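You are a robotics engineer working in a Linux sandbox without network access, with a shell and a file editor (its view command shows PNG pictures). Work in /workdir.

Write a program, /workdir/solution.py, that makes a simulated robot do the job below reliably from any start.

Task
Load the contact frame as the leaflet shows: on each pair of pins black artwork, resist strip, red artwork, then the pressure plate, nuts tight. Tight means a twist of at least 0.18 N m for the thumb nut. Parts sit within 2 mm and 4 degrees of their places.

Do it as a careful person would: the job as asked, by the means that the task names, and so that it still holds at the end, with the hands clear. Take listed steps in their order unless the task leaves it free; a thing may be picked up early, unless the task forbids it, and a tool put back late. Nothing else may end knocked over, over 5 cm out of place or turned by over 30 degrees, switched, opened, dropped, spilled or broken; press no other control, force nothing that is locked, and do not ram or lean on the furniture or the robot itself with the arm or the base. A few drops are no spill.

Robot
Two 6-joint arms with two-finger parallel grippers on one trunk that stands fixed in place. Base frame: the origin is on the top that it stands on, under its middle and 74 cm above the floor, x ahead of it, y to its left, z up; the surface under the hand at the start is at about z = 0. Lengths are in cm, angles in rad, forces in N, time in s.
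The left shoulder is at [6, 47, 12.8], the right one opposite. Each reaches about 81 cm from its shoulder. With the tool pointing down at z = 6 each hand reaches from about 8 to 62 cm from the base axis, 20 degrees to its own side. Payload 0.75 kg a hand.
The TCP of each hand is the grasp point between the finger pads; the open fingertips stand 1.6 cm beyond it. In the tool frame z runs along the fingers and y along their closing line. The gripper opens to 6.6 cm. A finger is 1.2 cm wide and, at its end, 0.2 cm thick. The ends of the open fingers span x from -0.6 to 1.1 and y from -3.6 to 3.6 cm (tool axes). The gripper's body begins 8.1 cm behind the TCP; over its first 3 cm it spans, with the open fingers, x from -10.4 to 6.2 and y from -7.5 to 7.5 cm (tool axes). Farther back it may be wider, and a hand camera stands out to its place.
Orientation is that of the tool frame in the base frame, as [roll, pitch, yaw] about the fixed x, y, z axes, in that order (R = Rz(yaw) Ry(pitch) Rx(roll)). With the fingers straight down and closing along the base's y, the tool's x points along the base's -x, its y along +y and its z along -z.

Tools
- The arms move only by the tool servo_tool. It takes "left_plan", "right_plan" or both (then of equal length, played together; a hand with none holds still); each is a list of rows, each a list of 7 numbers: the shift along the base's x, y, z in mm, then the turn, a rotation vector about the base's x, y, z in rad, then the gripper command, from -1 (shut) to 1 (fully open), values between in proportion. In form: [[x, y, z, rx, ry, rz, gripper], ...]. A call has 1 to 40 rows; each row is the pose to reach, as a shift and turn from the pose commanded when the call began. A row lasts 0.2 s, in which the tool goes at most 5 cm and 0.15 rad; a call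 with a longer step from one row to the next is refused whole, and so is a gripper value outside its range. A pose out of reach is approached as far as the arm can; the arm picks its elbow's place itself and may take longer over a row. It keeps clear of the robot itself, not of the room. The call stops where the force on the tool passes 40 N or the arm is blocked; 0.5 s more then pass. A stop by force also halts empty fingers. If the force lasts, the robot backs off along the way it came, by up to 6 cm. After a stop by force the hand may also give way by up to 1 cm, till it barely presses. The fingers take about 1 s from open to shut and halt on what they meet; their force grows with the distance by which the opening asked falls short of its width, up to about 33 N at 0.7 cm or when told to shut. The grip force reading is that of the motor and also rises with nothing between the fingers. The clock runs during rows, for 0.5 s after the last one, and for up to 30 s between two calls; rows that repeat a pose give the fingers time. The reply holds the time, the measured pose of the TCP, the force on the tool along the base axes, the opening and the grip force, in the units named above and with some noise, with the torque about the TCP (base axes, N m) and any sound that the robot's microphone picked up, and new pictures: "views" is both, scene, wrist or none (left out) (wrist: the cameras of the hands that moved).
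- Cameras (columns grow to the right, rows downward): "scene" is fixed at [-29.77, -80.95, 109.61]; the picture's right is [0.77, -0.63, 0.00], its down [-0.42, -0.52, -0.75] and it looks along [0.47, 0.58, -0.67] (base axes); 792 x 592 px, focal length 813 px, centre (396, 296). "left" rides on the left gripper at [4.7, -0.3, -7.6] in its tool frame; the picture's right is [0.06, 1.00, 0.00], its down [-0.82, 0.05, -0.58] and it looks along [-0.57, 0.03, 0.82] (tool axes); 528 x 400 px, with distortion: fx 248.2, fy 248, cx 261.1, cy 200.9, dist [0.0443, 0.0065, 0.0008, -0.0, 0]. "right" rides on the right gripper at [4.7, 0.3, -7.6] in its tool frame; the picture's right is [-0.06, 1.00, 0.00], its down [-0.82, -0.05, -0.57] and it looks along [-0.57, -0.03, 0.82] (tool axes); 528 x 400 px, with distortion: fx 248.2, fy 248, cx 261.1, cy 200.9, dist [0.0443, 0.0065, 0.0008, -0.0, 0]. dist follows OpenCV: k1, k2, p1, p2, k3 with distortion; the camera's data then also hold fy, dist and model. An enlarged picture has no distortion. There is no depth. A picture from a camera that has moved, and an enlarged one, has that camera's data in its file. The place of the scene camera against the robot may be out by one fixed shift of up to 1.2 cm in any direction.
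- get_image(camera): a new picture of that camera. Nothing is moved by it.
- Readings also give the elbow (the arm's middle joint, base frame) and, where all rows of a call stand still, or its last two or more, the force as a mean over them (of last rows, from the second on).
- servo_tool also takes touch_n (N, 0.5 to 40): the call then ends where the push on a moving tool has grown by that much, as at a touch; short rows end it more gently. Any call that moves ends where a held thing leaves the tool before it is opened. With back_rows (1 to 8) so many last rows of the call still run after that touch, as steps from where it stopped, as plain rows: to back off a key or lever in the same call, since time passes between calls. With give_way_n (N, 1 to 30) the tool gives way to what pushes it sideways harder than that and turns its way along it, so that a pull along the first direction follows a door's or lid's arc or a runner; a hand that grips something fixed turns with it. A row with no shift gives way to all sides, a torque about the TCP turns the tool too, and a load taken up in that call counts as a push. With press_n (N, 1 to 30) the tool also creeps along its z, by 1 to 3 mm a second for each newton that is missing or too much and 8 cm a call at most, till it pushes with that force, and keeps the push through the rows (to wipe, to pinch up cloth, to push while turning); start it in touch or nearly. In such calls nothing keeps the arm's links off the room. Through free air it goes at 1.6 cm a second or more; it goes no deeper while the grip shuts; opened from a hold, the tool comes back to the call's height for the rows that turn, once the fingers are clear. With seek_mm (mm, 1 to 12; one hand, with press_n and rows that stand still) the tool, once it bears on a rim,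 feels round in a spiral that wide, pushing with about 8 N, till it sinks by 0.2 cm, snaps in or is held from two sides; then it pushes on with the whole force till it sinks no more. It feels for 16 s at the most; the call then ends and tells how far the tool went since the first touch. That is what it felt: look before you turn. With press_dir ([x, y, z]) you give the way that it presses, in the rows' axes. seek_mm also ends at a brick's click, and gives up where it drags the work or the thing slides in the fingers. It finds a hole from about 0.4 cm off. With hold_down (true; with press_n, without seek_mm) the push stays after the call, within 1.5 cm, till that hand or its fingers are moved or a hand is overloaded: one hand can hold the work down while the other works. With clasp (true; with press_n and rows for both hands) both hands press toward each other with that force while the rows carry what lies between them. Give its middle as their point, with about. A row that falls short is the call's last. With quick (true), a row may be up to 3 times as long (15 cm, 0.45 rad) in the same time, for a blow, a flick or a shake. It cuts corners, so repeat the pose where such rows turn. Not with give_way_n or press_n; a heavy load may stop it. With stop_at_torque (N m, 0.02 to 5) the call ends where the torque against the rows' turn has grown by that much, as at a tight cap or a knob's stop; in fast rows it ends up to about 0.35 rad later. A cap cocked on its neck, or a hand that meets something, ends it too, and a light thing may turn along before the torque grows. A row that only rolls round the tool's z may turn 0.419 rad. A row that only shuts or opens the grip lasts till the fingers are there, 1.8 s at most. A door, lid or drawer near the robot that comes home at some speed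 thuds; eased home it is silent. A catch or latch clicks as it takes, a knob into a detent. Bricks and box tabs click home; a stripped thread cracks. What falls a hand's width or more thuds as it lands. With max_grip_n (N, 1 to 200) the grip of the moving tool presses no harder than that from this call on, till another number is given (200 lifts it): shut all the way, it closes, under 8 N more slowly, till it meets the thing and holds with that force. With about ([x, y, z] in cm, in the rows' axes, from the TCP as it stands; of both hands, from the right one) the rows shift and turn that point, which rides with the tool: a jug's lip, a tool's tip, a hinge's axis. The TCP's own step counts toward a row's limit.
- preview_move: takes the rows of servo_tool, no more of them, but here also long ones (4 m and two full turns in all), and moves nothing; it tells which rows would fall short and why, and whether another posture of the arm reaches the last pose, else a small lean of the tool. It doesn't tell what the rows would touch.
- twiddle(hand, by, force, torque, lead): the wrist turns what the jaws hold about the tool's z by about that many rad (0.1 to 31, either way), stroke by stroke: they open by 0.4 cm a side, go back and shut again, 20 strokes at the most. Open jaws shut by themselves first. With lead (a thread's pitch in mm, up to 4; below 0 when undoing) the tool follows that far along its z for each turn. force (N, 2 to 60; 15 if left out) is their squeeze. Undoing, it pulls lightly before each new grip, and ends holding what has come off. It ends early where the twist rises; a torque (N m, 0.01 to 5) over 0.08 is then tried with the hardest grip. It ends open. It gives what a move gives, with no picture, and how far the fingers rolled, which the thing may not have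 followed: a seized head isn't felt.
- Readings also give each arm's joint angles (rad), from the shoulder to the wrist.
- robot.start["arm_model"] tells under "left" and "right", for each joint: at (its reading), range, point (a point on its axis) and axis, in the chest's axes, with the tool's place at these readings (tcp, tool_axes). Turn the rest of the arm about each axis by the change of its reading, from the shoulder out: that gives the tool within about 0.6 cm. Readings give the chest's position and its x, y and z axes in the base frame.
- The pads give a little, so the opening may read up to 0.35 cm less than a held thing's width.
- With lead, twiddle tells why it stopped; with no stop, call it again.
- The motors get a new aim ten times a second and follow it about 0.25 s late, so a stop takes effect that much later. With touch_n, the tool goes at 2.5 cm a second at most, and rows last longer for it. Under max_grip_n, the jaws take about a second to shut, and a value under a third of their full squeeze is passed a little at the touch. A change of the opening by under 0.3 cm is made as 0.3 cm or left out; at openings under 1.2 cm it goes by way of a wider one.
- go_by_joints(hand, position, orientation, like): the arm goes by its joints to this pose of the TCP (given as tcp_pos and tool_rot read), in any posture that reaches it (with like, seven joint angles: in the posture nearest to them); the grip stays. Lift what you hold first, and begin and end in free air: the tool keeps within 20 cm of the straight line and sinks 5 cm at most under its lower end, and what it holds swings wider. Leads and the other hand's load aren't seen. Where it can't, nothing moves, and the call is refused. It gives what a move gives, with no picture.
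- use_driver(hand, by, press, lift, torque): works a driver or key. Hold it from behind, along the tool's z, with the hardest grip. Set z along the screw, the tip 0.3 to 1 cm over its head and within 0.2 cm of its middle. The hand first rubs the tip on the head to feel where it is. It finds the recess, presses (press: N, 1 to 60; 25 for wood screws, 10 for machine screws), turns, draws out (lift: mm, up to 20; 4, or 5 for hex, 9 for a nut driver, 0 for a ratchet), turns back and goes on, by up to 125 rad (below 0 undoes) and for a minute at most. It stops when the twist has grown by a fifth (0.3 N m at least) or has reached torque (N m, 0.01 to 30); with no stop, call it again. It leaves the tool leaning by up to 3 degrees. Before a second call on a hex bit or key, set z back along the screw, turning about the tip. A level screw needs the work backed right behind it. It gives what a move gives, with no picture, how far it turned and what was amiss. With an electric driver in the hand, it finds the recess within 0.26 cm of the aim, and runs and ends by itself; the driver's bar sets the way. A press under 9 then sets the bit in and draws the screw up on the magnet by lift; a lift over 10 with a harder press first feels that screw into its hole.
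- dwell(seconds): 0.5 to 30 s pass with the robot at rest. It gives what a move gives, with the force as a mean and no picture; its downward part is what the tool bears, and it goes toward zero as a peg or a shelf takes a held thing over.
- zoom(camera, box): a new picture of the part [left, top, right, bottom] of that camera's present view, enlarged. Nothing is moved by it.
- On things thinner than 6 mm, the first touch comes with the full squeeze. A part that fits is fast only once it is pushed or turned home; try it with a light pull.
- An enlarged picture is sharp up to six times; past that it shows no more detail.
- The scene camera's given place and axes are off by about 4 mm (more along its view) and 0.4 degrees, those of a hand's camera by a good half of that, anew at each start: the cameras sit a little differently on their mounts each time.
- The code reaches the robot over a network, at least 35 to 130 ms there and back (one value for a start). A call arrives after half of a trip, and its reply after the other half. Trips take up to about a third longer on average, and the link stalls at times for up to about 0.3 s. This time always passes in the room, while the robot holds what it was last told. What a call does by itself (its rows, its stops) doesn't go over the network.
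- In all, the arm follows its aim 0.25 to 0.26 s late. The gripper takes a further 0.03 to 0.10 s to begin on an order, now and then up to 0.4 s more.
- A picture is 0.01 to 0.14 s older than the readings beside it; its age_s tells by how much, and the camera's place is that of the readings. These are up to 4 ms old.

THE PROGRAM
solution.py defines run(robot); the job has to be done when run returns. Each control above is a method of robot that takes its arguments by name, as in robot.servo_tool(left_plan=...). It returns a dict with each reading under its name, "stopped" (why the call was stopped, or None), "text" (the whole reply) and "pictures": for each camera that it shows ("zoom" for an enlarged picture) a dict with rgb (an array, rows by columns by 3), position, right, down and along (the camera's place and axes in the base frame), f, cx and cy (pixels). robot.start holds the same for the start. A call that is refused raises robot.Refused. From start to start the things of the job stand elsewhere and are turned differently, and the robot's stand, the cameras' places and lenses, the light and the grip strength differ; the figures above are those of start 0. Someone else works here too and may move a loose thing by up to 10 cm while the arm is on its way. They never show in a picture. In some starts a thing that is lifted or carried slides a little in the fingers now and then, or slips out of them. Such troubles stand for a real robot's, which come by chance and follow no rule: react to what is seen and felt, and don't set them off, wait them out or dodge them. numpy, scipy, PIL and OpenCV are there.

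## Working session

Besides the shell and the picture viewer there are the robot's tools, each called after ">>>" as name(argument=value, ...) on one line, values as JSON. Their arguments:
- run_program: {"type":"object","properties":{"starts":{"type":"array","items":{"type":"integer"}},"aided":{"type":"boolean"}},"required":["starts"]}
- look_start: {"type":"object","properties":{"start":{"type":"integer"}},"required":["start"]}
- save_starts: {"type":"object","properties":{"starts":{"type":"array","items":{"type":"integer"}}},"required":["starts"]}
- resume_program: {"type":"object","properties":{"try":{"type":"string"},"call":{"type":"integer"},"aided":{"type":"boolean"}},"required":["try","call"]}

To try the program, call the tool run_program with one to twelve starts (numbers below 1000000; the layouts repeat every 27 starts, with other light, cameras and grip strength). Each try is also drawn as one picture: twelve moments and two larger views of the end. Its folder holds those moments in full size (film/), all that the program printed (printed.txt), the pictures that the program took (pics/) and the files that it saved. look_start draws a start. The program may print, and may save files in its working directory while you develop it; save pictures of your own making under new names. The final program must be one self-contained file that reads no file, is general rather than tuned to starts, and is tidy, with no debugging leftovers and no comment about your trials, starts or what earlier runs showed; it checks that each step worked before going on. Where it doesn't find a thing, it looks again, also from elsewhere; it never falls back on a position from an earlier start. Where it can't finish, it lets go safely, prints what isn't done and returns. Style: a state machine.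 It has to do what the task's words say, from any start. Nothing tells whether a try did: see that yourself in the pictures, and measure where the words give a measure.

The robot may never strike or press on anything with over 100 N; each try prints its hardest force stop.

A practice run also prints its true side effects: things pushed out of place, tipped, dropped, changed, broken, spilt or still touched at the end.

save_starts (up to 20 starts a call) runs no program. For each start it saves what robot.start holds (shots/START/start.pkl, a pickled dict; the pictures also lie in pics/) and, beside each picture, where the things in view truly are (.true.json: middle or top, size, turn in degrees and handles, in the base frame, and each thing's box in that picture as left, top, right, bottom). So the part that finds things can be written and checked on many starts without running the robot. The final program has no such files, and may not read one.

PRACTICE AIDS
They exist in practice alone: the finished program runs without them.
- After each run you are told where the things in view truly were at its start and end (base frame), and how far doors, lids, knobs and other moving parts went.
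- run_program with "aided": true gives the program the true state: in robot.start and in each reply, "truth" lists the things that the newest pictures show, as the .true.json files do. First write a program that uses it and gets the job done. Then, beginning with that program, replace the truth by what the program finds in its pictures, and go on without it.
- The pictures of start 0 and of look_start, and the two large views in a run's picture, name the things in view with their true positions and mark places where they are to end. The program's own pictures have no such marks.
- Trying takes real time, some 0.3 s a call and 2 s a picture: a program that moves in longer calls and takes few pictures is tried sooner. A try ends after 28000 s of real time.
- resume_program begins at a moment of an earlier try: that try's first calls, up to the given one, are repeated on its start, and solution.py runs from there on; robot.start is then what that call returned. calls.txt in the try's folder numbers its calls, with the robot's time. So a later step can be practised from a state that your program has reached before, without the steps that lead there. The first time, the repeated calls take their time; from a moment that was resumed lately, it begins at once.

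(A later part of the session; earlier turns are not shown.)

```bash
cd /workdir; ls; wc -l src/*.py *.py; cat mk.sh; cat src/10_geom.py src/20_edges.py
```

```text
cal1.pkl
cal1.py
cal2.py
cal3.py
cal4.py
cal5.py
cal6.py
cal7.py
cal8.py
cal9.py
cell0.py
devlib.py
dv.py
e1.py
e10.py
e11.py
e12.py
e13.py
e14.py
e15.py
e2.py
e3.py
e4.py
e5.py
e6.py
e7.py
e8.py
e9.py
exphead.py
geomfit.py
kin.py
lay.py
lib.py
m.py
mk.sh
pics
reach.py
runs
sag.py
sag2.py
shots
solution.py
src
src_v1
start0
t1.py
t2.py
t3.py
v
    84 src/10_geom.py
   296 src/20_edges.py
   114 src/30_shapes.py
   351 src/40_arm.py
    76 src/50_kinds.py
    37 cal1.py
    17 cal2.py
    28 cal3.py
    19 cal4.py
    27 cal5.py
    17 cal6.py
    53 cal7.py
    46 cal8.py
    26 cal9.py
    62 cell0.py
    53 devlib.py
    20 dv.py
    25 e1.py
    15 e10.py
    15 e11.py
    22 e12.py
    21 e13.py
    35 e14.py
    15 e15.py
    41 e2.py
    42 e3.py
    16 e4.py
    79 e5.py
    12 e6.py
    91 e7.py
    13 e8.py
    28 e9.py
    25 exphead.py
    39 geomfit.py
    30 kin.py
    26 lay.py
     3 lib.py
     7 m.py
    23 reach.py
    19 sag.py
     5 sag2.py
  1083 solution.py
     9 t1.py
    18 t2.py
    10 t3.py
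  3093 total
#!/bin/bash
# usage: mk.sh [dev tail files]
cd /workdir
python3 - "$@" <<'P'
import glob,sys
parts=[open(f).read().strip('\n') for f in sorted(glob.glob('src/*.py'))+sys.argv[1:]]
open('solution.py','w').write('\n\n\n'.join(parts)+'\n')
P
python3 -c "import ast;ast.parse(open('solution.py').read())" && wc -l solution.py
import copy
from dataclasses import dataclass, field

import cv2
import numpy as np
from scipy.spatial.transform import Rotation

# ---------------------------------------------------------------------------
# Geometry. Lengths are in cm, poses are 4 x 4 matrices.
# ---------------------------------------------------------------------------

X_AXIS, Y_AXIS, Z_AXIS = np.eye(3)
DEG = np.pi / 180


def unit(v):
    v = np.asarray(v, float)
    return v / np.maximum(np.linalg.norm(v, axis=-1, keepdims=True), 1e-12)


def norm(v):
    return float(np.linalg.norm(v))


def wrap(angle, period=2 * np.pi):
    return (angle + period / 2) % period - period / 2


def rot(vector):
    return cv2.Rodrigues(np.asarray(vector, float))[0]


def rot_vector(R):
    return Rotation.from_matrix(R).as_rotvec()


def pose(position=(0, 0, 0), R=None):
    T = np.eye(4)
    T[:3, 3] = position
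    if R is not None:
        T[:3, :3] = R
    return T


def shift(x=0.0, y=0.0, z=0.0):
    return pose((x, y, z))


def turn(axis, angle):
    return pose(R=rot(np.asarray(axis) * angle))


def flat_pose(x, y, z, yaw):
    return pose((x, y, z), rot(Z_AXIS * yaw))


def inv(T):
    return pose(-T[:3, :3].T @ T[:3, 3], T[:3, :3].T)


def apply(T, points):
    return np.asarray(points, float) @ T[:3, :3].T + T[:3, 3]


def yaw_of(T):
    return float(np.arctan2(T[1, 0], T[0, 0]))


def angle_between(a, b):
    return float(np.arccos(np.clip(unit(a) @ unit(b), -1, 1)))


def rot_between(a, b):
    """The least rotation that takes direction a to direction b."""
    return rot(unit(np.cross(a, b)) * angle_between(a, b))


def pose_gap(A, B):
    """Shift and rotation vector, in base axes, that lead from pose A to pose B."""
    return np.r_[B[:3, 3] - A[:3, 3], rot_vector(B[:3, :3] @ A[:3, :3].T)]


def moved(T, gap):
    return pose(T[:3, 3] + gap[:3], rot(gap[3:]) @ T[:3, :3])


# ---------------------------------------------------------------------------
# Pictures, and fitting a part's edges to them
# ---------------------------------------------------------------------------

# How the (red, green) values change from outside an edge to inside it.
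BRIGHT, DARK, RED, EITHER = (0.4, 0.92), (-0.7, -0.7), (0.45, -0.9), (0.0, 0.0)


class View:
    """One picture with its lens. Points are given in the camera's own axes."""

    def __init__(self, picture):
        self.rgb = picture["rgb"]
        self.size = np.array(self.rgb.shape[1::-1])
        axes = np.c_[picture["right"], picture["down"], picture["along"]]
        self.read_pose = pose(picture["position"], Rotation.from_matrix(axes).as_matrix())
        self.f = np.array([picture["f"], picture.get("fy", picture["f"])], float)
        self.centre = np.array([picture["cx"], picture["cy"]], float) - 0.5
        self.dist = np.array(picture.get("dist", np.zeros(5)), float)
        self.free = np.ones(self.rgb.shape[:2], np.uint8)
        self.smoothed = {}

    def pixels(self, points):
        xy = points[..., :2] / np.maximum(points[..., 2:], 0.05)
        if self.dist.any():
            k1, k2, p1, p2, k3 = self.dist
            x, y = xy[..., 0], xy[..., 1]
            r2 = np.minimum(x * x + y * y, 4.0)
            gain = 1 + r2 * (k1 + r2 * (k2 + r2 * k3))
            xy = np.stack([x * gain + 2 * p1 * x * y + p2 * (r2 + 2 * x * x),
                           y * gain + p1 * (r2 + 2 * y * y) + 2 * p2 * x * y], -1)
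        return xy * self.f + self.centre

    def shows(self, pixels, margin=3):
        inside = np.all((pixels >= margin) & (pixels <= self.size - 1 - margin), -1)
        at = np.clip(np.rint(pixels), 0, self.size - 1).astype(int)
        return inside & (self.free[at[..., 1], at[..., 0]] > 0)

    def sample(self, pixels, blur=0.8):
        """Red and green values at these pixels (the safelight leaves no blue)."""
        if blur not in self.smoothed:
            self.smoothed[blur] = cv2.GaussianBlur(self.rgb[..., :2].astype(np.float32), (0, 0), blur)
        grid = pixels.reshape(-1, pixels.shape[-2], 2).astype(np.float32)
        values = cv2.remap(self.smoothed[blur], grid, None, cv2.INTER_LINEAR,
                           borderMode=cv2.BORDER_REPLICATE)
        return values.reshape(pixels.shape)


@dataclass
class Edges:
    """Points on edges, with the edge's direction, the way to its inside, and its look."""
    at: np.ndarray
    along: np.ndarray
    inward: np.ndarray
    tone: np.ndarray
    weight: np.ndarray

    @staticmethod
    def make(at, along, inward, tone, weight):
        def each(v):
            return np.broadcast_to(np.asarray(v, float), (len(at), np.shape(v)[-1]))
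        return Edges(at, each(along), each(inward), each(tone), np.full(len(at), float(weight)))

    @staticmethod
    def join(parts):
        return Edges(*(np.concatenate(column) for column in zip(*(p.columns() for p in parts))))

    def columns(self):
        return self.at, self.along, self.inward, self.tone, self.weight

    def only(self, keep):
        return Edges(*(column[keep] for column in self.columns()))

    def placed(self, T):
        R = T[:3, :3].T
        return Edges(apply(T, self.at), self.along @ R, self.inward @ R, self.tone, self.weight)


def line(a, b, inward, tone, weight=1.0, step=0.2, trim=0.1):
    a, b = np.asarray(a, float), np.asarray(b, float)
    length = norm(b - a)
    s = np.linspace(trim, length - trim, max(2, int(length / step)))
    return Edges.make(a + np.outer(s, unit(b - a)), unit(b - a), inward, tone, weight)


def circle(centre, radius, tone, weight=1.0, count=24):
    angle = (np.arange(count) + 0.5) * 2 * np.pi / count
    out = np.c_[np.cos(angle), np.sin(angle), np.zeros(count)]
    return Edges.make(np.asarray(centre) + radius * out, np.cross(Z_AXIS, out), -out, tone, weight)


def box_outline(eye, centre, half, z_range, tone, weight=1.0, step=0.2, silhouette=False):
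    """A block's top edges; with silhouette, the lower edge of each side that faces the eye."""
    centre, parts = np.array([*centre, 0.0]), []
    for k, axis, other in ((0, X_AXIS, Y_AXIS), (1, Y_AXIS, X_AXIS)):
        for out in (axis, -axis):
            middle = centre + out * half[k]
            facing = (eye - middle) @ out > 0
            middle = middle + Z_AXIS * z_range[0 if facing and silhouette else 1]
            parts.append(line(middle - other * half[1 - k], middle + other * half[1 - k],
                              -out, tone, weight, step))
    return Edges.join(parts)


def rod_sides(eye, foot, radius, z_range, tone, weight=1.0, step=0.1):
    """The two outlines of an upright cylinder."""
    foot = np.array([*foot, 0.0])
    to_eye = (eye - foot) * (1, 1, 0)
    cos = min(radius / max(norm(to_eye), 1e-6), 1.0)
    parts = []
    for side in (-1, 1):
        out = rot(Z_AXIS * side * np.arccos(cos)) @ unit(to_eye)
        a, b = (foot + out * radius + Z_AXIS * z for z in z_range)
        parts.append(line(a, b, -out, tone, weight, step, trim=0.05))
    edges = Edges.join(parts)
    return edges.only(np.full(len(edges.at), cos < 0.4))


@dataclass
class Solid:
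    """A block or an upright rod that hides what lies behind it."""
    T: np.ndarray
    half: tuple
    round: bool = False

    def placed(self, T):
        return Solid(T @ self.T, self.half, self.round)

    def hides(self, eye, points, margin):
        back = inv(self.T)
        start = apply(back, eye)
        ray = apply(back, points) - start
        ray[np.abs(ray) < 1e-9] = 1e-9
        half = np.asarray(self.half) + margin
        ends = (np.stack([-half, half])[:, None] - start) / ray
        enter, leave = ends.min(0).max(1), ends.max(0).min(1)
        if self.round:
            a, b = (ray[:, :2] ** 2).sum(1), ray[:, :2] @ start[:2]
            root = b * b - a * (start[:2] @ start[:2] - half[0] ** 2)
            spread = np.sqrt(np.maximum(root, 0))
            enter = np.maximum(enter, (-b - spread) / a)
            leave = np.where(root > 0, np.minimum(leave, (-b + spread) / a), -1)
        return (enter < leave) & (leave > 0) & (enter < 1)


def block(centre, half, z_range, round=False):
    low, high = z_range
    return Solid(shift(*centre, (low + high) / 2), (*half, (high - low) / 2), round)


def rod(centre, radius, z_range):
    return block(centre, (radius, radius), z_range, round=True)


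def unhidden(edges, eye, solids, margin):
    keep = np.ones(len(edges.at), bool)
    for solid in solids:
        keep &= ~solid.hides(eye, edges.at, margin)
    return edges.only(keep)


def seen_edges(shape, T, others=()):
    """The edges of a shape at pose T in camera axes that neither it nor the other solids hide."""
    eye = inv(T)[:3, 3]
    edges = unhidden(shape.edges(eye), eye, shape.solids, -0.02)
    return unhidden(edges, eye, [solid.placed(inv(T)) for solid in others], 0.12)


def project_edges(view, edges, T):
    """Pixel and inward pixel normal of each edge point, and whether the picture shows it."""
    placed = edges.placed(T)
    pixels = view.pixels(placed.at)
    tangent = unit(view.pixels(placed.at + 0.01 * placed.along) - pixels)
    normal = np.c_[-tangent[:, 1], tangent[:, 0]]
    inward = view.pixels(placed.at + 0.01 * placed.inward) - pixels
    normal *= np.where((normal * inward).sum(1) < 0, -1, 1)[:, None]
    return pixels, normal, view.shows(pixels) & (placed.at[:, 2] > 1)


def edge_strength(view, pixels, normal, tone, offsets, blur):
    """The step in colour, of the expected kind, at each offset along each normal."""
    tangent = np.c_[-normal[:, 1], normal[:, 0]]
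    spacing = offsets[1] - offsets[0]
    steps = np.r_[offsets - spacing / 2, offsets[-1] + spacing / 2]
    track = pixels[:, None] + normal[:, None] * steps[:, None]
    values = sum(view.sample(track + tangent[:, None] * k * blur, blur) for k in (-2, 0, 2)) / 3
    slope = np.diff(values, axis=1) / spacing * blur
    strength = np.where(tone.any(1)[:, None], np.maximum((slope * tone[:, None]).sum(2), 0),
                        np.linalg.norm(slope, axis=2))
    return strength * view.shows(track[:, 1:], 1)


def edge_candidates(view, pixels, normal, tone, reach):
    """Offsets and credibility of the three clearest edges along each normal."""
    blur = 0.8 if reach <= 5 else 1.3 if reach <= 14 else 2.2
    spacing = 1.0 if reach <= 14 else 2.0
    offsets = np.arange(-reach - spacing, reach + 1.5 * spacing, spacing)
    strength = edge_strength(view, pixels, normal, tone, offsets, blur)
    before, here, after = strength[:, :-2], strength[:, 1:-1], strength[:, 2:]
    peak = np.where((here > before) & (here >= after), here, 0)
    fine = 0.5 * (before - after) / np.minimum(before - 2 * here + after, -1e-6)
    best = np.argsort(-peak, axis=1)[:, :3]
    where = np.take_along_axis(offsets[1:-1] + spacing * np.clip(fine, -0.5, 0.5), best, 1)
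    peak = np.take_along_axis(peak, best, 1)
    credit = peak ** 2 / (peak ** 2 + 2.5 ** 2) * np.sqrt(peak / np.maximum(peak[:, :1], 1e-6))
    return where, credit


@dataclass
class Fit:
    T: np.ndarray           # the shape's pose in camera axes
    support: float          # share of its visible edge points that the pictures confirm
    count: int              # number of those visible points
    covariance: np.ndarray  # of shift and turn, in the shape's own axes

    def spread(self, point=(0, 0, 0)):
        """How uncertain a point of the shape is, along each of the shape's axes."""
        J = np.c_[np.eye(3), np.cross(np.eye(3), point).T]
        return np.sqrt(np.diag(J @ self.covariance @ J.T))


def fit_shape(views, shape, T, freedom, reaches, others=(), anchor=None):
    """Moves a shape, from pose T in camera axes, onto its edges in views from one camera place.

    freedom gives the expected deviation from anchor along and about the shape's own axes,
    reaches how far edges are sought in each round (cm, at the shape).
    """
    anchor = T if anchor is None else anchor
    prior = np.diag(1 / np.asarray(freedom, float) ** 2)
    information, support, count = prior, 0.0, 0
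    for reach in reaches:
        edges, found = seen_edges(shape, T, others), []
        for view in views:
            pixels, normal, shown = project_edges(view, edges, T)
            if shown.sum() < 3:
                continue
            part = edges.only(shown)
            scale = view.f[0] / np.median(apply(T, part.at)[:, 2])
            width = max(2.0, np.ceil(reach * scale))
            offsets, credit = edge_candidates(view, pixels[shown], normal[shown], part.tone, width)
            base = (pixels[shown] * normal[shown]).sum(1)
            noise = 0.35 + 0.004 * scale
            found.append((view, part, normal[shown], base[:, None] + offsets, credit, width, noise))
        if not found:
            return Fit(T, 0.0, 0, np.linalg.inv(prior))
        for narrowing in (0.6, 0.45, 0.33, 0.25, 0.2):
            off = inv(anchor) @ T
            information = prior.copy()
            pull = -prior @ np.r_[off[:3, 3], rot_vector(off[:3, :3])]
            support, count = 0.0, 0
            for view, part, normal, targets, credit, width, noise in found:
                points = apply(T, part.at)
                miss = targets - (view.pixels(points) * normal).sum(1)[:, None]
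                sigma = max(width * narrowing, 1.6 * noise)
                share = credit * np.exp(-0.5 * (miss / sigma) ** 2)
                share /= share.sum(1, keepdims=True) + 0.15
                nf = normal * view.f / points[:, 2:]
                slope = np.c_[nf, -(nf * points[:, :2]).sum(1) / points[:, 2]] @ T[:3, :3]
                J = np.c_[slope, np.cross(part.at, slope)]
                weight = part.weight / max(sigma, 2.5 * noise) ** 2
                information += (J * (share.sum(1) * weight)[:, None]).T @ J
                pull += J.T @ ((share * miss).sum(1) * weight)
                support += (credit * (np.abs(miss) < 3 * noise)).max(1) @ part.weight
                count += part.weight.sum()
            step = np.linalg.solve(information, pull)
            T = T @ pose(step[:3], rot(step[3:]))
    return Fit(T, support / count, int(count), np.linalg.inv(information))


def slide_onto(view, shape, T, reach, turns=(0.0,), others=()):
    """Coarse search: swings the line of sight by up to reach pixels till the edges match best."""
    edges = seen_edges(shape, T, others)
    image = cv2.GaussianBlur(view.rgb[..., :2].astype(np.float32), (0, 0), 1.6)
    slopes = [cv2.Sobel(image, cv2.CV_32F, dx, 1 - dx) / 8 * view.free[..., None] for dx in (1, 0)]
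    span = np.arange(-reach, reach + 1, max(2, reach // 14))
    shifts = np.stack(np.meshgrid(span, span), -1).reshape(-1, 2)
    best = (-1.0, T)
    for angle in turns:
        turned = T @ turn(Z_AXIS, angle)
        pixels, normal, shown = project_edges(view, edges, turned)
        use = np.flatnonzero(shown)[::max(1, shown.sum() // 150)]
        if len(use) < 5:
            continue
        at = np.clip(np.rint(pixels[use] + shifts[:, None]), 0, view.size - 1).astype(int)
        slope = sum(s[at[..., 1], at[..., 0]] * normal[use, k, None] for k, s in enumerate(slopes))
        tone = edges.tone[use]
        strength = np.where(tone.any(1), np.maximum((slope * tone).sum(2), 0),
                            np.linalg.norm(slope, axis=2))
        score = strength / (strength + 3) @ edges.weight[use] / edges.weight[use].sum()
        if score.max() > best[0]:
            middle = apply(turned, edges.at[use]).mean(0)
            aim = middle / middle[2] + np.r_[shifts[score.argmax()] / view.f, 0]
            best = (score.max(), pose(R=rot_between(middle, aim)) @ turned)
    return best[1]
```

```bash
cd /workdir; cat src/30_shapes.py src/50_kinds.py
```

```text
# ---------------------------------------------------------------------------
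# The parts' shapes. Each has its origin in the middle of its underside.
# ---------------------------------------------------------------------------


def reverse(tone):
    return -np.asarray(tone)


class Pin:
    radius, length = 0.397, 3.4

    def __init__(self, sunk=0.0):
        self.sunk = sunk
        self.solids = [rod((0, 0), self.radius, (sunk, self.length - 0.12))]

    def edges(self, eye):
        top = circle((0, 0, self.length), 0.275, EITHER, count=12)
        rim = circle((0, 0, self.length - 0.12), self.radius, EITHER, count=16)
        sides = rod_sides(eye, (0, 0), self.radius, (self.sunk + 0.1, self.length - 0.2), EITHER)
        return Edges.join([top, rim, sides])


class HeldPin(Pin):
    """A pin between the fingers, which shows both its ends."""

    def edges(self, eye):
        return Edges.join([circle((0, 0, 0.12), self.radius, EITHER, count=32),
                           circle((0, 0, self.length), 0.275, EITHER),
                           circle((0, 0, self.length - 0.12), self.radius, EITHER),
                           rod_sides(eye, (0, 0), self.radius, (0.15, 1.6), EITHER)])


class Socketed:
    """A shape that pins stand in; filled lists the sockets that hold one."""
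    sockets, top, body = [], 0.0, []

    def __init__(self, filled=()):
        self.filled = list(filled)

    def pins(self):
        return [(Pin(self.top - self.sockets[k][2]), shift(*self.sockets[k])) for k in self.filled]

    @property
    def solids(self):
        return self.body + [solid.placed(T) for pin, T in self.pins() for solid in pin.solids]

    def pin_edges(self, eye):
        return [pin.edges(apply(inv(T), eye)).placed(T) for pin, T in self.pins()]


class Holder(Socketed):
    half, top = (7.8, 1.4), 1.4
    sockets = [(x, 0.0, 0.4) for x in (-6.0, -2.0, 2.0, 6.0)]

    def edges(self, eye):
        outline = box_outline(eye, (0, 0), self.half, (0, self.top), DARK, silhouette=True)
        return Edges.join([outline] + self.pin_edges(eye))


class Frame(Socketed):
    half, base, top, stud_top = (7.98, 11.98), 1.135, 2.4, 5.4
    beds, studs = (-5.0, 5.0), (-10.0, 10.0)
    sockets = [(x, y, 1.2) for y in (-5.0, 5.0) for x in (-5.6, 5.6)]
    body = ([block((0, y), (6.9, 1.9), (1.2, 2.4)) for y in beds]
            + [rod((0, y), 0.3, (1.2, 5.34)) for y in studs])

    def edges(self, eye):
        parts = [box_outline(eye, (0, 0), self.half, (0, self.base), BRIGHT, 0.4, 0.3)]
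        parts += [box_outline(eye, (0, y), (6.9, 1.9), (0, self.top), BRIGHT) for y in self.beds]
        parts += [rod_sides(eye, (0, y), 0.3, (1.5, 5.3), EITHER, 0.5) for y in self.studs]
        parts += [circle((x, y, self.top), 0.4, DARK)
                  for k, (x, y, _) in enumerate(self.sockets) if k not in self.filled]
        return Edges.join(parts + self.pin_edges(eye))


class Strip:
    """An artwork or a resist strip; its length lies along x."""
    half, holes = (6.75, 2.5), (-5.6, 5.6)

    def __init__(self, tone, thickness, face, hole):
        self.tone, self.top, self.face, self.hole = tone, thickness, face, hole
        self.solids = [block((0, 0), self.half, (0, thickness - 0.03))]

    def edges(self, eye):
        parts = [box_outline(eye, (0, 0), self.face, (0, self.top), self.tone)]
        parts += [circle((x, 0, self.top), self.hole, reverse(self.tone)) for x in self.holes]
        return Edges.join(parts)


class Plate:
    """The pressure plate; its length lies along y and its handle along x."""
    half, top, handle_top, handle_half = (4.2, 11.8), 0.8, 3.4, (2.5, 0.7)
    solids = [block((0, 0), handle_half, (top, handle_top - 0.05))]

    def edges(self, eye):
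        parts = [box_outline(eye, (0, 0), self.half, (0, self.top), DARK, silhouette=True)]
        parts += [box_outline(eye, (0, y), (3.5, 3.0), (self.top, 0), reverse(DARK), silhouette=True)
                  for y in (-5.0, 5.0)]
        return Edges.join(parts)


class Nut:
    radius, top = 1.28, 1.6
    solids = [rod((0, 0), radius, (0, top - 0.05))]

    def edges(self, eye):
        return Edges.join([circle((0, 0, self.top), 1.26, EITHER, count=48),
                           circle((0, 0, self.top), 0.335, DARK)])


BLACK_ARTWORK = Strip(DARK, 0.3, (6.7, 2.45), 0.55)
RESIST_STRIP = Strip(EITHER, 0.2, (6.75, 2.5), 0.45)
RED_ARTWORK = Strip(RED, 0.3, (6.7, 2.45), 0.55)
# ---------------------------------------------------------------------------
# The kinds of part, how each is taken, and where it goes on the frame
# ---------------------------------------------------------------------------

TWO_WAYS = (0.0, np.pi)
ANY_WAY = tuple(np.arange(24) * np.pi / 12)


@dataclass(eq=False)
class Kind:
    name: str
    shape: object
    height: float
    marks: tuple                # the points that have to meet their holes, pins or studs
    turns: tuple = TWO_WAYS     # turns about its upright that leave it the same
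    tips: float = 0.0           # height on the part to which the fingertips go
    back: float = 0.0           # how far off its middle, so that the camera sees both its ends
    lean: float = 0.0
    width: float = 0.0          # what the fingers close on
    opening: float = FULL_OPENING
    force: float = 200.0

    @property
    def round(self):
        return self.turns is ANY_WAY


def strip_kind(name, shape):
    marks = tuple((x, 0, 0) for x in shape.holes)
    return Kind(name, shape, shape.top, marks, tips=-0.3, back=2.0, lean=20 * DEG, width=5.0, force=15.0)


PIN = Kind("register pin", Pin(), Pin.length, ((0, 0, 0),), ANY_WAY, tips=1.6, lean=12 * DEG, width=0.8, opening=2.8)
BLACK = strip_kind("black artwork", BLACK_ARTWORK)
RESIST = strip_kind("resist strip", RESIST_STRIP)
RED_FILM = strip_kind("red artwork", RED_ARTWORK)
PLATE = Kind("pressure plate", Plate(), Plate.handle_top, tuple((0, y, 0) for y in Frame.studs),
             tips=1.3, lean=15 * DEG, width=1.4, opening=4.0)
NUT = Kind("thumb nut", Nut(), Nut.top, ((0, 0, 0),), ANY_WAY, tips=0.35, width=2.55, opening=4.8, force=20.0)
FRAME = Kind("contact frame", None, Frame.stud_top, tuple(Frame.sockets))
HOLDER = Kind("pin holder", None, 3.8, tuple(Holder.sockets))


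@dataclass(eq=False)
class Part:
    kind: Kind
    T: np.ndarray
    shape: object = None

    def __post_init__(self):
        self.shape = self.shape or self.kind.shape

    @property
    def at(self):
        return self.T[:3, 3]


@dataclass(eq=False)
class Seat:
    """A part's place in the frame's axes."""
    kind: Kind
    at: tuple
    entry: float    # how far above that place it first meets its hole, pins or studs
    let_go: float   # how far above that place the fingers open
    part: Part = None


def seats_in_order():
    pin_top, level = Frame.sockets[0][2] + Pin.length, Frame.top
    seats = [Seat(PIN, at, Frame.top - at[2], 0.15) for at in Frame.sockets]
    for kind in (BLACK, RESIST, RED_FILM):
        seats += [Seat(kind, (0, y, level), pin_top - level, 0.7) for y in Frame.beds]
        level += kind.height
    seats.append(Seat(PLATE, (0, 0, level), Frame.stud_top - level, 0.0))
    level += Plate.top
    return seats + [Seat(NUT, (0, y, level), Frame.stud_top - level, 0.0) for y in Frame.studs]
```

```bash
cd /workdir; cat src/40_arm.py
```

```text
# ---------------------------------------------------------------------------
# An arm: its kinematics, their calibration from pictures, and its moves
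# ---------------------------------------------------------------------------

DOWN = np.diag([-1.0, 1.0, -1.0])
FINGERTIP = np.array([0.28, 0.0, 1.62])     # middle of the fingers' ends, in tool axes
FULL_OPENING = 6.6


class Trouble(Exception):
    """A step did not work out; the text says what was seen or felt."""


def hand_axes(heading, lean=0.0):
    """Fingers down, the hand camera looking toward heading; lean swings its gaze downward."""
    return rot(Z_AXIS * heading) @ rot(Y_AXIS * lean) @ DOWN


def fingertips_at(point, heading, lean=0.0):
    R = hand_axes(heading, lean)
    return pose(point - R @ FINGERTIP, R)


def twists(axes, points, at):
    """Columns: the shift of point at and the turn, for a unit turn about each axis."""
    return np.vstack([np.cross(axes, at - points).T, np.transpose(axes)])


class Chain:
    """The six joints as the robot describes them."""

    def __init__(self, start, side):
        model, chest = start["arm_model"][side], np.array(start["chest position"])
        self.used = [k for k, axis in enumerate(model["axis"]) if norm(axis) > 0.5]
        self.at, self.range = (np.array(model[key])[self.used] for key in ("at", "range"))
        self.points = np.array(model["point"])[self.used] + chest
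        self.axes = unit(np.array(model["axis"])[self.used])
        axes = Rotation.from_matrix(np.transpose(model["tool_axes"])).as_matrix()
        self.tool = pose(model["tcp"] + chest, axes)
        self.shoulder = self.points[1]

    def forward(self, q):
        """The tool's pose, and the axes of the joints with a point on each."""
        T, axes, points = np.eye(4), [], []
        for axis, point, angle in zip(self.axes, self.points, q - self.at):
            axes.append(T[:3, :3] @ axis)
            points.append(T[:3, :3] @ point + T[:3, 3])
            R = rot(axis * angle)
            T = T @ pose(point - R @ point, R)
        return T @ self.tool, np.array(axes), np.array(points)

    def solve(self, T, q):
        """The joint angles near q that give pose T, or None."""
        for _ in range(40):
            now, axes, points = self.forward(q)
            gap = pose_gap(now, T)
            if np.abs(gap).max() < 1e-5:
                return np.r_[q[:5], wrap(q[5])]
            step = np.linalg.lstsq(twists(axes, points, now[:3, 3]), gap, rcond=1e-6)[0]
            q = q + step * min(1.0, 0.4 / np.abs(step[:5]).max())
        return None

    def posture(self, T):
        """The elbow-up joint angles for pose T, or None where they come near a limit."""
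        here, there = (P[:2, 3] - self.shoulder[:2] for P in (self.tool, T))
        swing = wrap(np.arctan2(there[1], there[0]) - np.arctan2(here[1], here[0]))
        q = np.array([self.at[0] + swing * self.axes[0, 2], 0.2, 1.5, 0.0, 1.4, 0.0])
        gap = pose_gap(self.forward(q)[0], T)
        q[5] = gap[5]
        q = self.solve(T, q)
        low = self.range[:, 0] + (0.1, 0.1, 0.5, 1.6, 2.1, 0.15)
        high = self.range[:, 1] - (0.1, 0.1, 0.1, 1.6, 0.08, 0.15)
        return q if q is not None and np.all((q > low) & (q < high)) else None


class Calibration:
    """What lies between the readings and the truth: joint offsets, the arm's base, the camera's mount."""

    def __init__(self, chain, mount):
        self.chain, self.given_mount = chain, mount
        self.prior = np.r_[[2.5 * DEG] * 6, [1.0] * 3, 0.5 * DEG, 0.5 * DEG, 2 * DEG, [0.2] * 3, [0.3 * DEG] * 3]
        self.covariance = np.diag(self.prior ** 2)
        self.sightings = []
        self.take(np.zeros(18))

    def take(self, values):
        self.values, self.offsets = values, values[:6]
        foot = pose(self.chain.points[0])
        self.base = moved(foot, values[6:12]) @ inv(foot)
        self.mount = moved(self.given_mount, values[12:])

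    def tool(self, q):
        return self.base @ self.chain.forward(q + self.offsets)[0]

    def slopes(self, q, in_camera):
        """The pose of a thing that the camera sees so, and how each value changes it (its own axes)."""
        tool, axes, points = self.chain.forward(q + self.offsets)
        tool, axes, points = self.base @ tool, axes @ self.base[:3, :3].T, apply(self.base, points)
        camera = tool @ self.mount
        T, R, none = camera @ in_camera, tool[:3, :3], np.zeros((3, 3))
        J = np.hstack([twists(axes, points, T[:3, 3]),
                       np.vstack([np.eye(3), none]), twists(np.eye(3), points[0], T[:3, 3]),
                       np.vstack([R, none]), twists(R.T, camera[:3, 3], T[:3, 3])])
        return T, np.kron(np.eye(2), T[:3, :3].T) @ J

    def doubt(self, q, in_camera):
        """How far off a thing's place in the camera may be, along and about its own axes."""
        J = self.slopes(q, in_camera)[1]
        return np.sqrt(np.diag(J @ self.covariance @ J.T))

    def learn(self, q, fit, truth, unknown=(0, 0, 0, 0, 0, 0)):
        """Adds a sighting of a thing whose true pose is known but for the deviations unknown."""
        noise = np.r_[[0.025] * 3, [0.08 * DEG] * 3] ** 2 + np.asarray(unknown, float) ** 2
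        self.sightings.append((q, fit.T, truth, np.linalg.inv(fit.covariance + np.diag(noise))))
        for _ in range(2):
            information, pull = np.diag(self.prior ** -2.0), -self.values / self.prior ** 2
            for q, in_camera, truth, weight in self.sightings:
                T, J = self.slopes(q, in_camera)
                off = inv(T) @ truth
                miss = np.r_[off[:3, 3], rot_vector(off[:3, :3])]
                expected = np.linalg.inv(weight) + J @ self.covariance @ J.T
                weight = weight / (1 + miss @ np.linalg.solve(expected, miss) / 20)
                information += J.T @ weight @ J
                pull += J.T @ weight @ miss
            self.take(self.values + np.linalg.solve(information, pull))
        self.covariance = np.linalg.inv(information)


class Slack:
    """Learns how far each joint trails its command, so that the command can lead it by as much.

    The trail is made of friction, the sag under the arm's weight, a part that varies from move to
    move, and the error in the commanded pose as it is reckoned here.
    """
    SCATTER = np.array([2.0, 2.5, 4.0, 2.0, 3.0, 2.5]) * 1e-3

    def __init__(self, chain):
        self.chain = chain
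        friction, sag = np.array([[2.6, 17, 6.5, 3, 4, 2.8], [0, 19, 11, 70, 35, 0]]) * 1e-3
        self.values = np.r_[np.zeros(6), friction, sag, 0, 0, 0.45, 0, -0.006, 0]
        spread = np.r_[self.SCATTER, friction / 4, sag / 3, [0.2] * 3, [0.004] * 3]
        self.covariance = np.diag(spread ** 2)

    def slopes(self, q, sides):
        T, axes, points = self.chain.forward(q)
        lever = np.cross(axes, apply(T, (0, 0, -12)) - points)[:, 2] / 40
        load = np.r_[1, 0.18 + 0.82 * abs(lever[1]), 1, 1, 1, 1]
        own = np.eye(6)
        own[3:, 3:] = T[:3, :3]
        reckoning = np.linalg.lstsq(twists(axes, points, T[:3, 3]), own, rcond=1e-4)[0]
        return np.hstack([np.eye(6), np.diag(sides * load), np.diag(lever), -reckoning])

    def command(self, q, sides=0.0):
        """The command that holds the joints at q; sides, from -1 to 1, is which way it pulls them."""
        return q + self.slopes(q, sides) @ self.values

    def sides(self, q, command):
        middle = self.command(q)
        return (command - middle) / (self.command(q, 1.0) - middle)

    def restart(self):
        """After a stop the robot takes the measured pose as its command."""
        self.values[18:] = self.covariance[18:] = self.covariance[:, 18:] = 0
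        self.covariance[18:, 18:] = np.diag(np.r_[[0.1] * 3, [0.002] * 3] ** 2)

    def learn(self, q, command, travel, last_leg):
        """After a free move: a joint that moved to the end trails by its full friction."""
        kept = np.r_[[np.exp(-0.03 - norm(travel) / 0.25)] * 6, np.ones(18)]
        self.values *= kept
        self.covariance *= np.outer(kept, kept)
        self.covariance[:6, :6] += np.diag((1 - kept[:6] ** 2) * self.SCATTER ** 2)
        sides = self.sides(q, command)
        moving = (np.abs(last_leg) > 1.5e-3) & (travel * last_leg > 0)
        use = moving | (np.abs(sides) > 1)
        H = self.slopes(q, np.sign(np.where(moving, last_leg, sides)))[use]
        noise = np.diag((0.5 * self.SCATTER + 0.02 * np.minimum(np.abs(last_leg), 0.1))[use] ** 2)
        gain = self.covariance @ H.T @ np.linalg.inv(H @ self.covariance @ H.T + noise)
        self.values += gain @ ((command - q)[use] - H @ self.values)
        self.values[6:12] = np.maximum(self.values[6:12], 1e-3)
        self.covariance -= gain @ H @ self.covariance


class Arm:
    FINGER = np.array([(0.66, 0.0, 2.0), (0.66, 0.25, 2.0), (-0.2, 0.0, 1.75), (-0.2, 0.25, 1.75),
                       (2.35, 0.0, -4.3), (2.75, 0.5, -4.7), (2.55, 2.6, -4.2), (2.2, 2.7, -5.5),
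                       (-1.0, 0.0, -3.0), (-1.0, 0.0, -6.0), (1.0, 4.0, -7.0), (2.3, 3.3, -4.6)])

    def __init__(self, robot, side):
        self.robot, self.side = robot, side
        self.chain = Chain(robot.start, side)
        self.slack, self.grip = Slack(self.chain), 1.0
        self.read(robot.start)
        self.command = self.chain.solve(pose(self.chain.forward(self.q)[0][:3, 3], DOWN), self.q)
        camera = View(robot.start["pictures"][side]).read_pose
        self.calibration = Calibration(self.chain, inv(self.chain.forward(self.q)[0]) @ camera)

    def read(self, reply):
        """Takes the joint angles that best agree with both the read angles and the read pose."""
        side = self.side
        R = Rotation.from_euler("xyz", reply[side + "_tool_rot"]).as_matrix()
        q = np.array(reply[side + "_joint angles"])[self.chain.used]
        T, axes, points = self.chain.forward(q)
        trust = np.array([0.04] * 3 + [0.7] * 3)
        J = twists(axes, points, T[:3, 3]) * trust[:, None]
        gap = pose_gap(T, pose(reply[side + "_tcp_pos"], R)) * trust
        self.q = q + np.linalg.solve(J.T @ J + np.eye(6), J.T @ gap)
        self.opening = reply[side + "_opening"]
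        return reply

    @property
    def tool(self):
        return self.calibration.tool(self.q)

    @property
    def camera(self):
        return self.tool @ self.calibration.mount

    def posture(self, T):
        """The joint readings at which the tool truly is at T, or None."""
        q = self.chain.posture(inv(self.calibration.base) @ T)
        return None if q is None else q - self.calibration.offsets

    def call(self, tool, **arguments):
        reply = self.read(getattr(self.robot, tool)(**arguments))
        if "out of reach" in reply["text"]:
            reply["stopped"] = reply["stopped"] or "unable to get there"
        if reply["stopped"]:
            self.command = self.q
            self.slack.restart()
        return reply

    def play(self, commands, **options):
        """Sends joint commands, as rows of a permitted length, till they end or the robot stops."""
        rows = [self.command]
        for command in commands:
            gap = pose_gap(*(self.chain.forward(c)[0] for c in (rows[-1], command)))
            count = int(max(norm(gap[:3]) / 4.4, norm(gap[3:]) / 0.138)) + 1
            rows += list(np.linspace(rows[-1], command, count + 1)[1:])
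        for leg in np.array_split(rows[1:], (len(rows) + 38) // 40):
            begin, self.command = self.chain.forward(self.command)[0], leg[-1]
            gaps = [pose_gap(begin, self.chain.forward(c)[0]) for c in leg]
            plan = np.array([[*(10 * gap[:3]), *gap[3:], self.grip] for gap in gaps]).tolist()
            reply = self.call("servo_tool", **{self.side + "_plan": plan}, **options)
            if reply["stopped"]:
                break
        return reply

    def route(self, goal, T, speed):
        """Joint angles, row by row, that take the TCP straight to T and ease off at the end."""
        begin, model = self.tool, self.calibration
        span = max(norm(T[:3, 3] - begin[:3, 3]) / speed, norm(pose_gap(begin, T)[3:]) / 0.12,
                   np.abs(goal - self.q).max() / 0.12, 1e-6)
        count = int(np.ceil(span))
        shares = np.arange(1, count + 1) / count
        if count > 1:
            shares = np.insert(shares, -1, 1 - 0.25 / count)
        route = []
        for share in shares:
            q = self.q + share * (goal - self.q)
            way = pose(begin[:3, 3] + share * (T[:3, 3] - begin[:3, 3]), model.tool(q)[:3, :3])
            straight = self.chain.solve(inv(model.base) @ way, q + model.offsets)
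            route.append(q if straight is None else straight - model.offsets)
        return route

    def go(self, T, speed=3.5, touching=False):
        """Moves the tool straight to its true pose T; speed is in cm a row."""
        goal = self.posture(T)
        if goal is None:
            raise Trouble(f"the {self.side} hand cannot reach {T[:3, 3].round(1)}")
        route = np.array([self.q, self.q] + self.route(goal, T, speed))
        travels = route[2:] - route[:-2]
        resting = np.clip(self.slack.sides(self.q, self.command), -0.5, 0.5)
        sides = np.where(np.abs(travels) > 6e-4, np.sign(travels), resting)
        stopped = self.play([self.slack.command(q, side) for q, side in zip(route[2:], sides)])["stopped"]
        if stopped:
            raise Trouble(f"the {self.side} hand was {stopped}")
        if not touching:
            self.slack.learn(self.q, self.command, self.q - route[0], travels[-1])

    def miss(self, T, points=(FINGERTIP,)):
        """The largest sideways and vertical distances of these tool points from where T has them."""
        gaps = apply(T, points) - apply(self.tool, points)
        return np.linalg.norm(gaps[:, :2], axis=1).max(), np.abs(gaps[:, 2]).max()

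    def settle(self, T, points=(FINGERTIP,), sideways=0.08, vertical=0.15, tries=6, speed=3.5):
        """Goes to T and corrects till the tool is there within the tolerances."""
        for _ in range(tries):
            if np.all(np.array(self.miss(T, points)) <= (sideways, vertical)):
                break
            self.go(T, speed)
        return np.all(np.array(self.miss(T, points)) <= (sideways, vertical))

    def dip_slope(self, point):
        """How a tool point moves for each radian of the shoulder alone."""
        _, axes, points = self.chain.forward(self.q + self.calibration.offsets)
        base = self.calibration.base
        return np.cross(base[:3, :3] @ axes[1], apply(self.tool, point) - apply(base, points[1]))

    def dip(self, depth, point, wiggle=0.0):
        """Lowers the tool by the shoulder alone, so that friction holds the other joints in line.

        With wiggle (cm) the waist and wrist then circle, which lets a chamfer draw the part in.
        """
        travel = np.eye(6)[1] * depth / -self.dip_slope(point)[2]
        low = self.slack.command(self.q + travel, np.sign(travel))
        commands = [low - travel * share for share in (1.0, 0.6, 0.3, 0.0)]
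        if wiggle:
            swing = self.slack.values[6:12] + wiggle / np.array([40, 40, 35, 20, 22, 6])
            commands += [low + swing * (np.cos(a), 0, 0, 0, np.sin(a), np.cos(1.5 * a))
                         for a in np.arange(8) * np.pi / 2] + [low]
        self.play(commands)

    def roll(self, angle, sides=0.0, **options):
        """Turns the last joint alone to this reading."""
        route = np.linspace(self.q, np.r_[self.q[:5], angle], int(abs(angle - self.q[5]) / 0.5) + 2)
        return self.play([self.slack.command(q, sides) for q in route[1:]], **options)

    def set_fingers(self, opening, force=None):
        """Opens or shuts the fingers where the hand stands, and returns the opening that they got to."""
        self.grip = float(np.clip(2 * opening / FULL_OPENING - 1, -1, 1))
        options = {} if force is None else {"max_grip_n": force}
        self.play([self.command] * (3 if opening == 0 else 1), **options)
        return self.opening

    def look(self):
        self.call("dwell", seconds=0.5)
        return self.mask_fingers(View(self.robot.get_image(camera=self.side)["pictures"][self.side]))

    def zoom(self, view, points, margin=0.5):
        """An enlarged view round these points (camera axes), from the same place as view."""
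        pixels = view.pixels(points)
        room = margin * view.f[0] / points[:, 2].min()
        half = max((np.ptp(pixels, axis=0) / 2 + room) / view.size) * view.size
        half = np.clip(half, view.size / 10, view.size / 2 - 1)
        middle = np.clip((pixels.min(0) + pixels.max(0)) / 2, half, view.size - half)
        box = np.rint(np.r_[middle - half, middle + half]).astype(int).tolist()
        return self.mask_fingers(View(self.robot.zoom(camera=self.side, box=box)["pictures"]["zoom"]))

    def mask_fingers(self, view):
        for side in (-1, 1):
            corners = (self.FINGER + (0, self.opening / 2, 0)) * (1, side, 1)
            seen = apply(inv(self.calibration.mount), corners)
            pixels = seen[:, :2] / np.maximum(seen[:, 2:], 0.5) * view.f + view.centre
            cv2.fillConvexPoly(view.free, cv2.convexHull(np.rint(pixels).astype(np.int32)), 0)
        view.free = cv2.erode(view.free, np.ones((7, 7), np.uint8), iterations=round(view.f[0] / 250))
        return view

    def view_pose(self, point, distance, heading, lean, row=-0.3):
        """The tool pose from which the camera has point this far off, above the fingers in its picture."""
        R = hand_axes(heading, lean)
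        return pose(point - R @ apply(self.calibration.mount, distance * unit((0, row, 1))), R)
```

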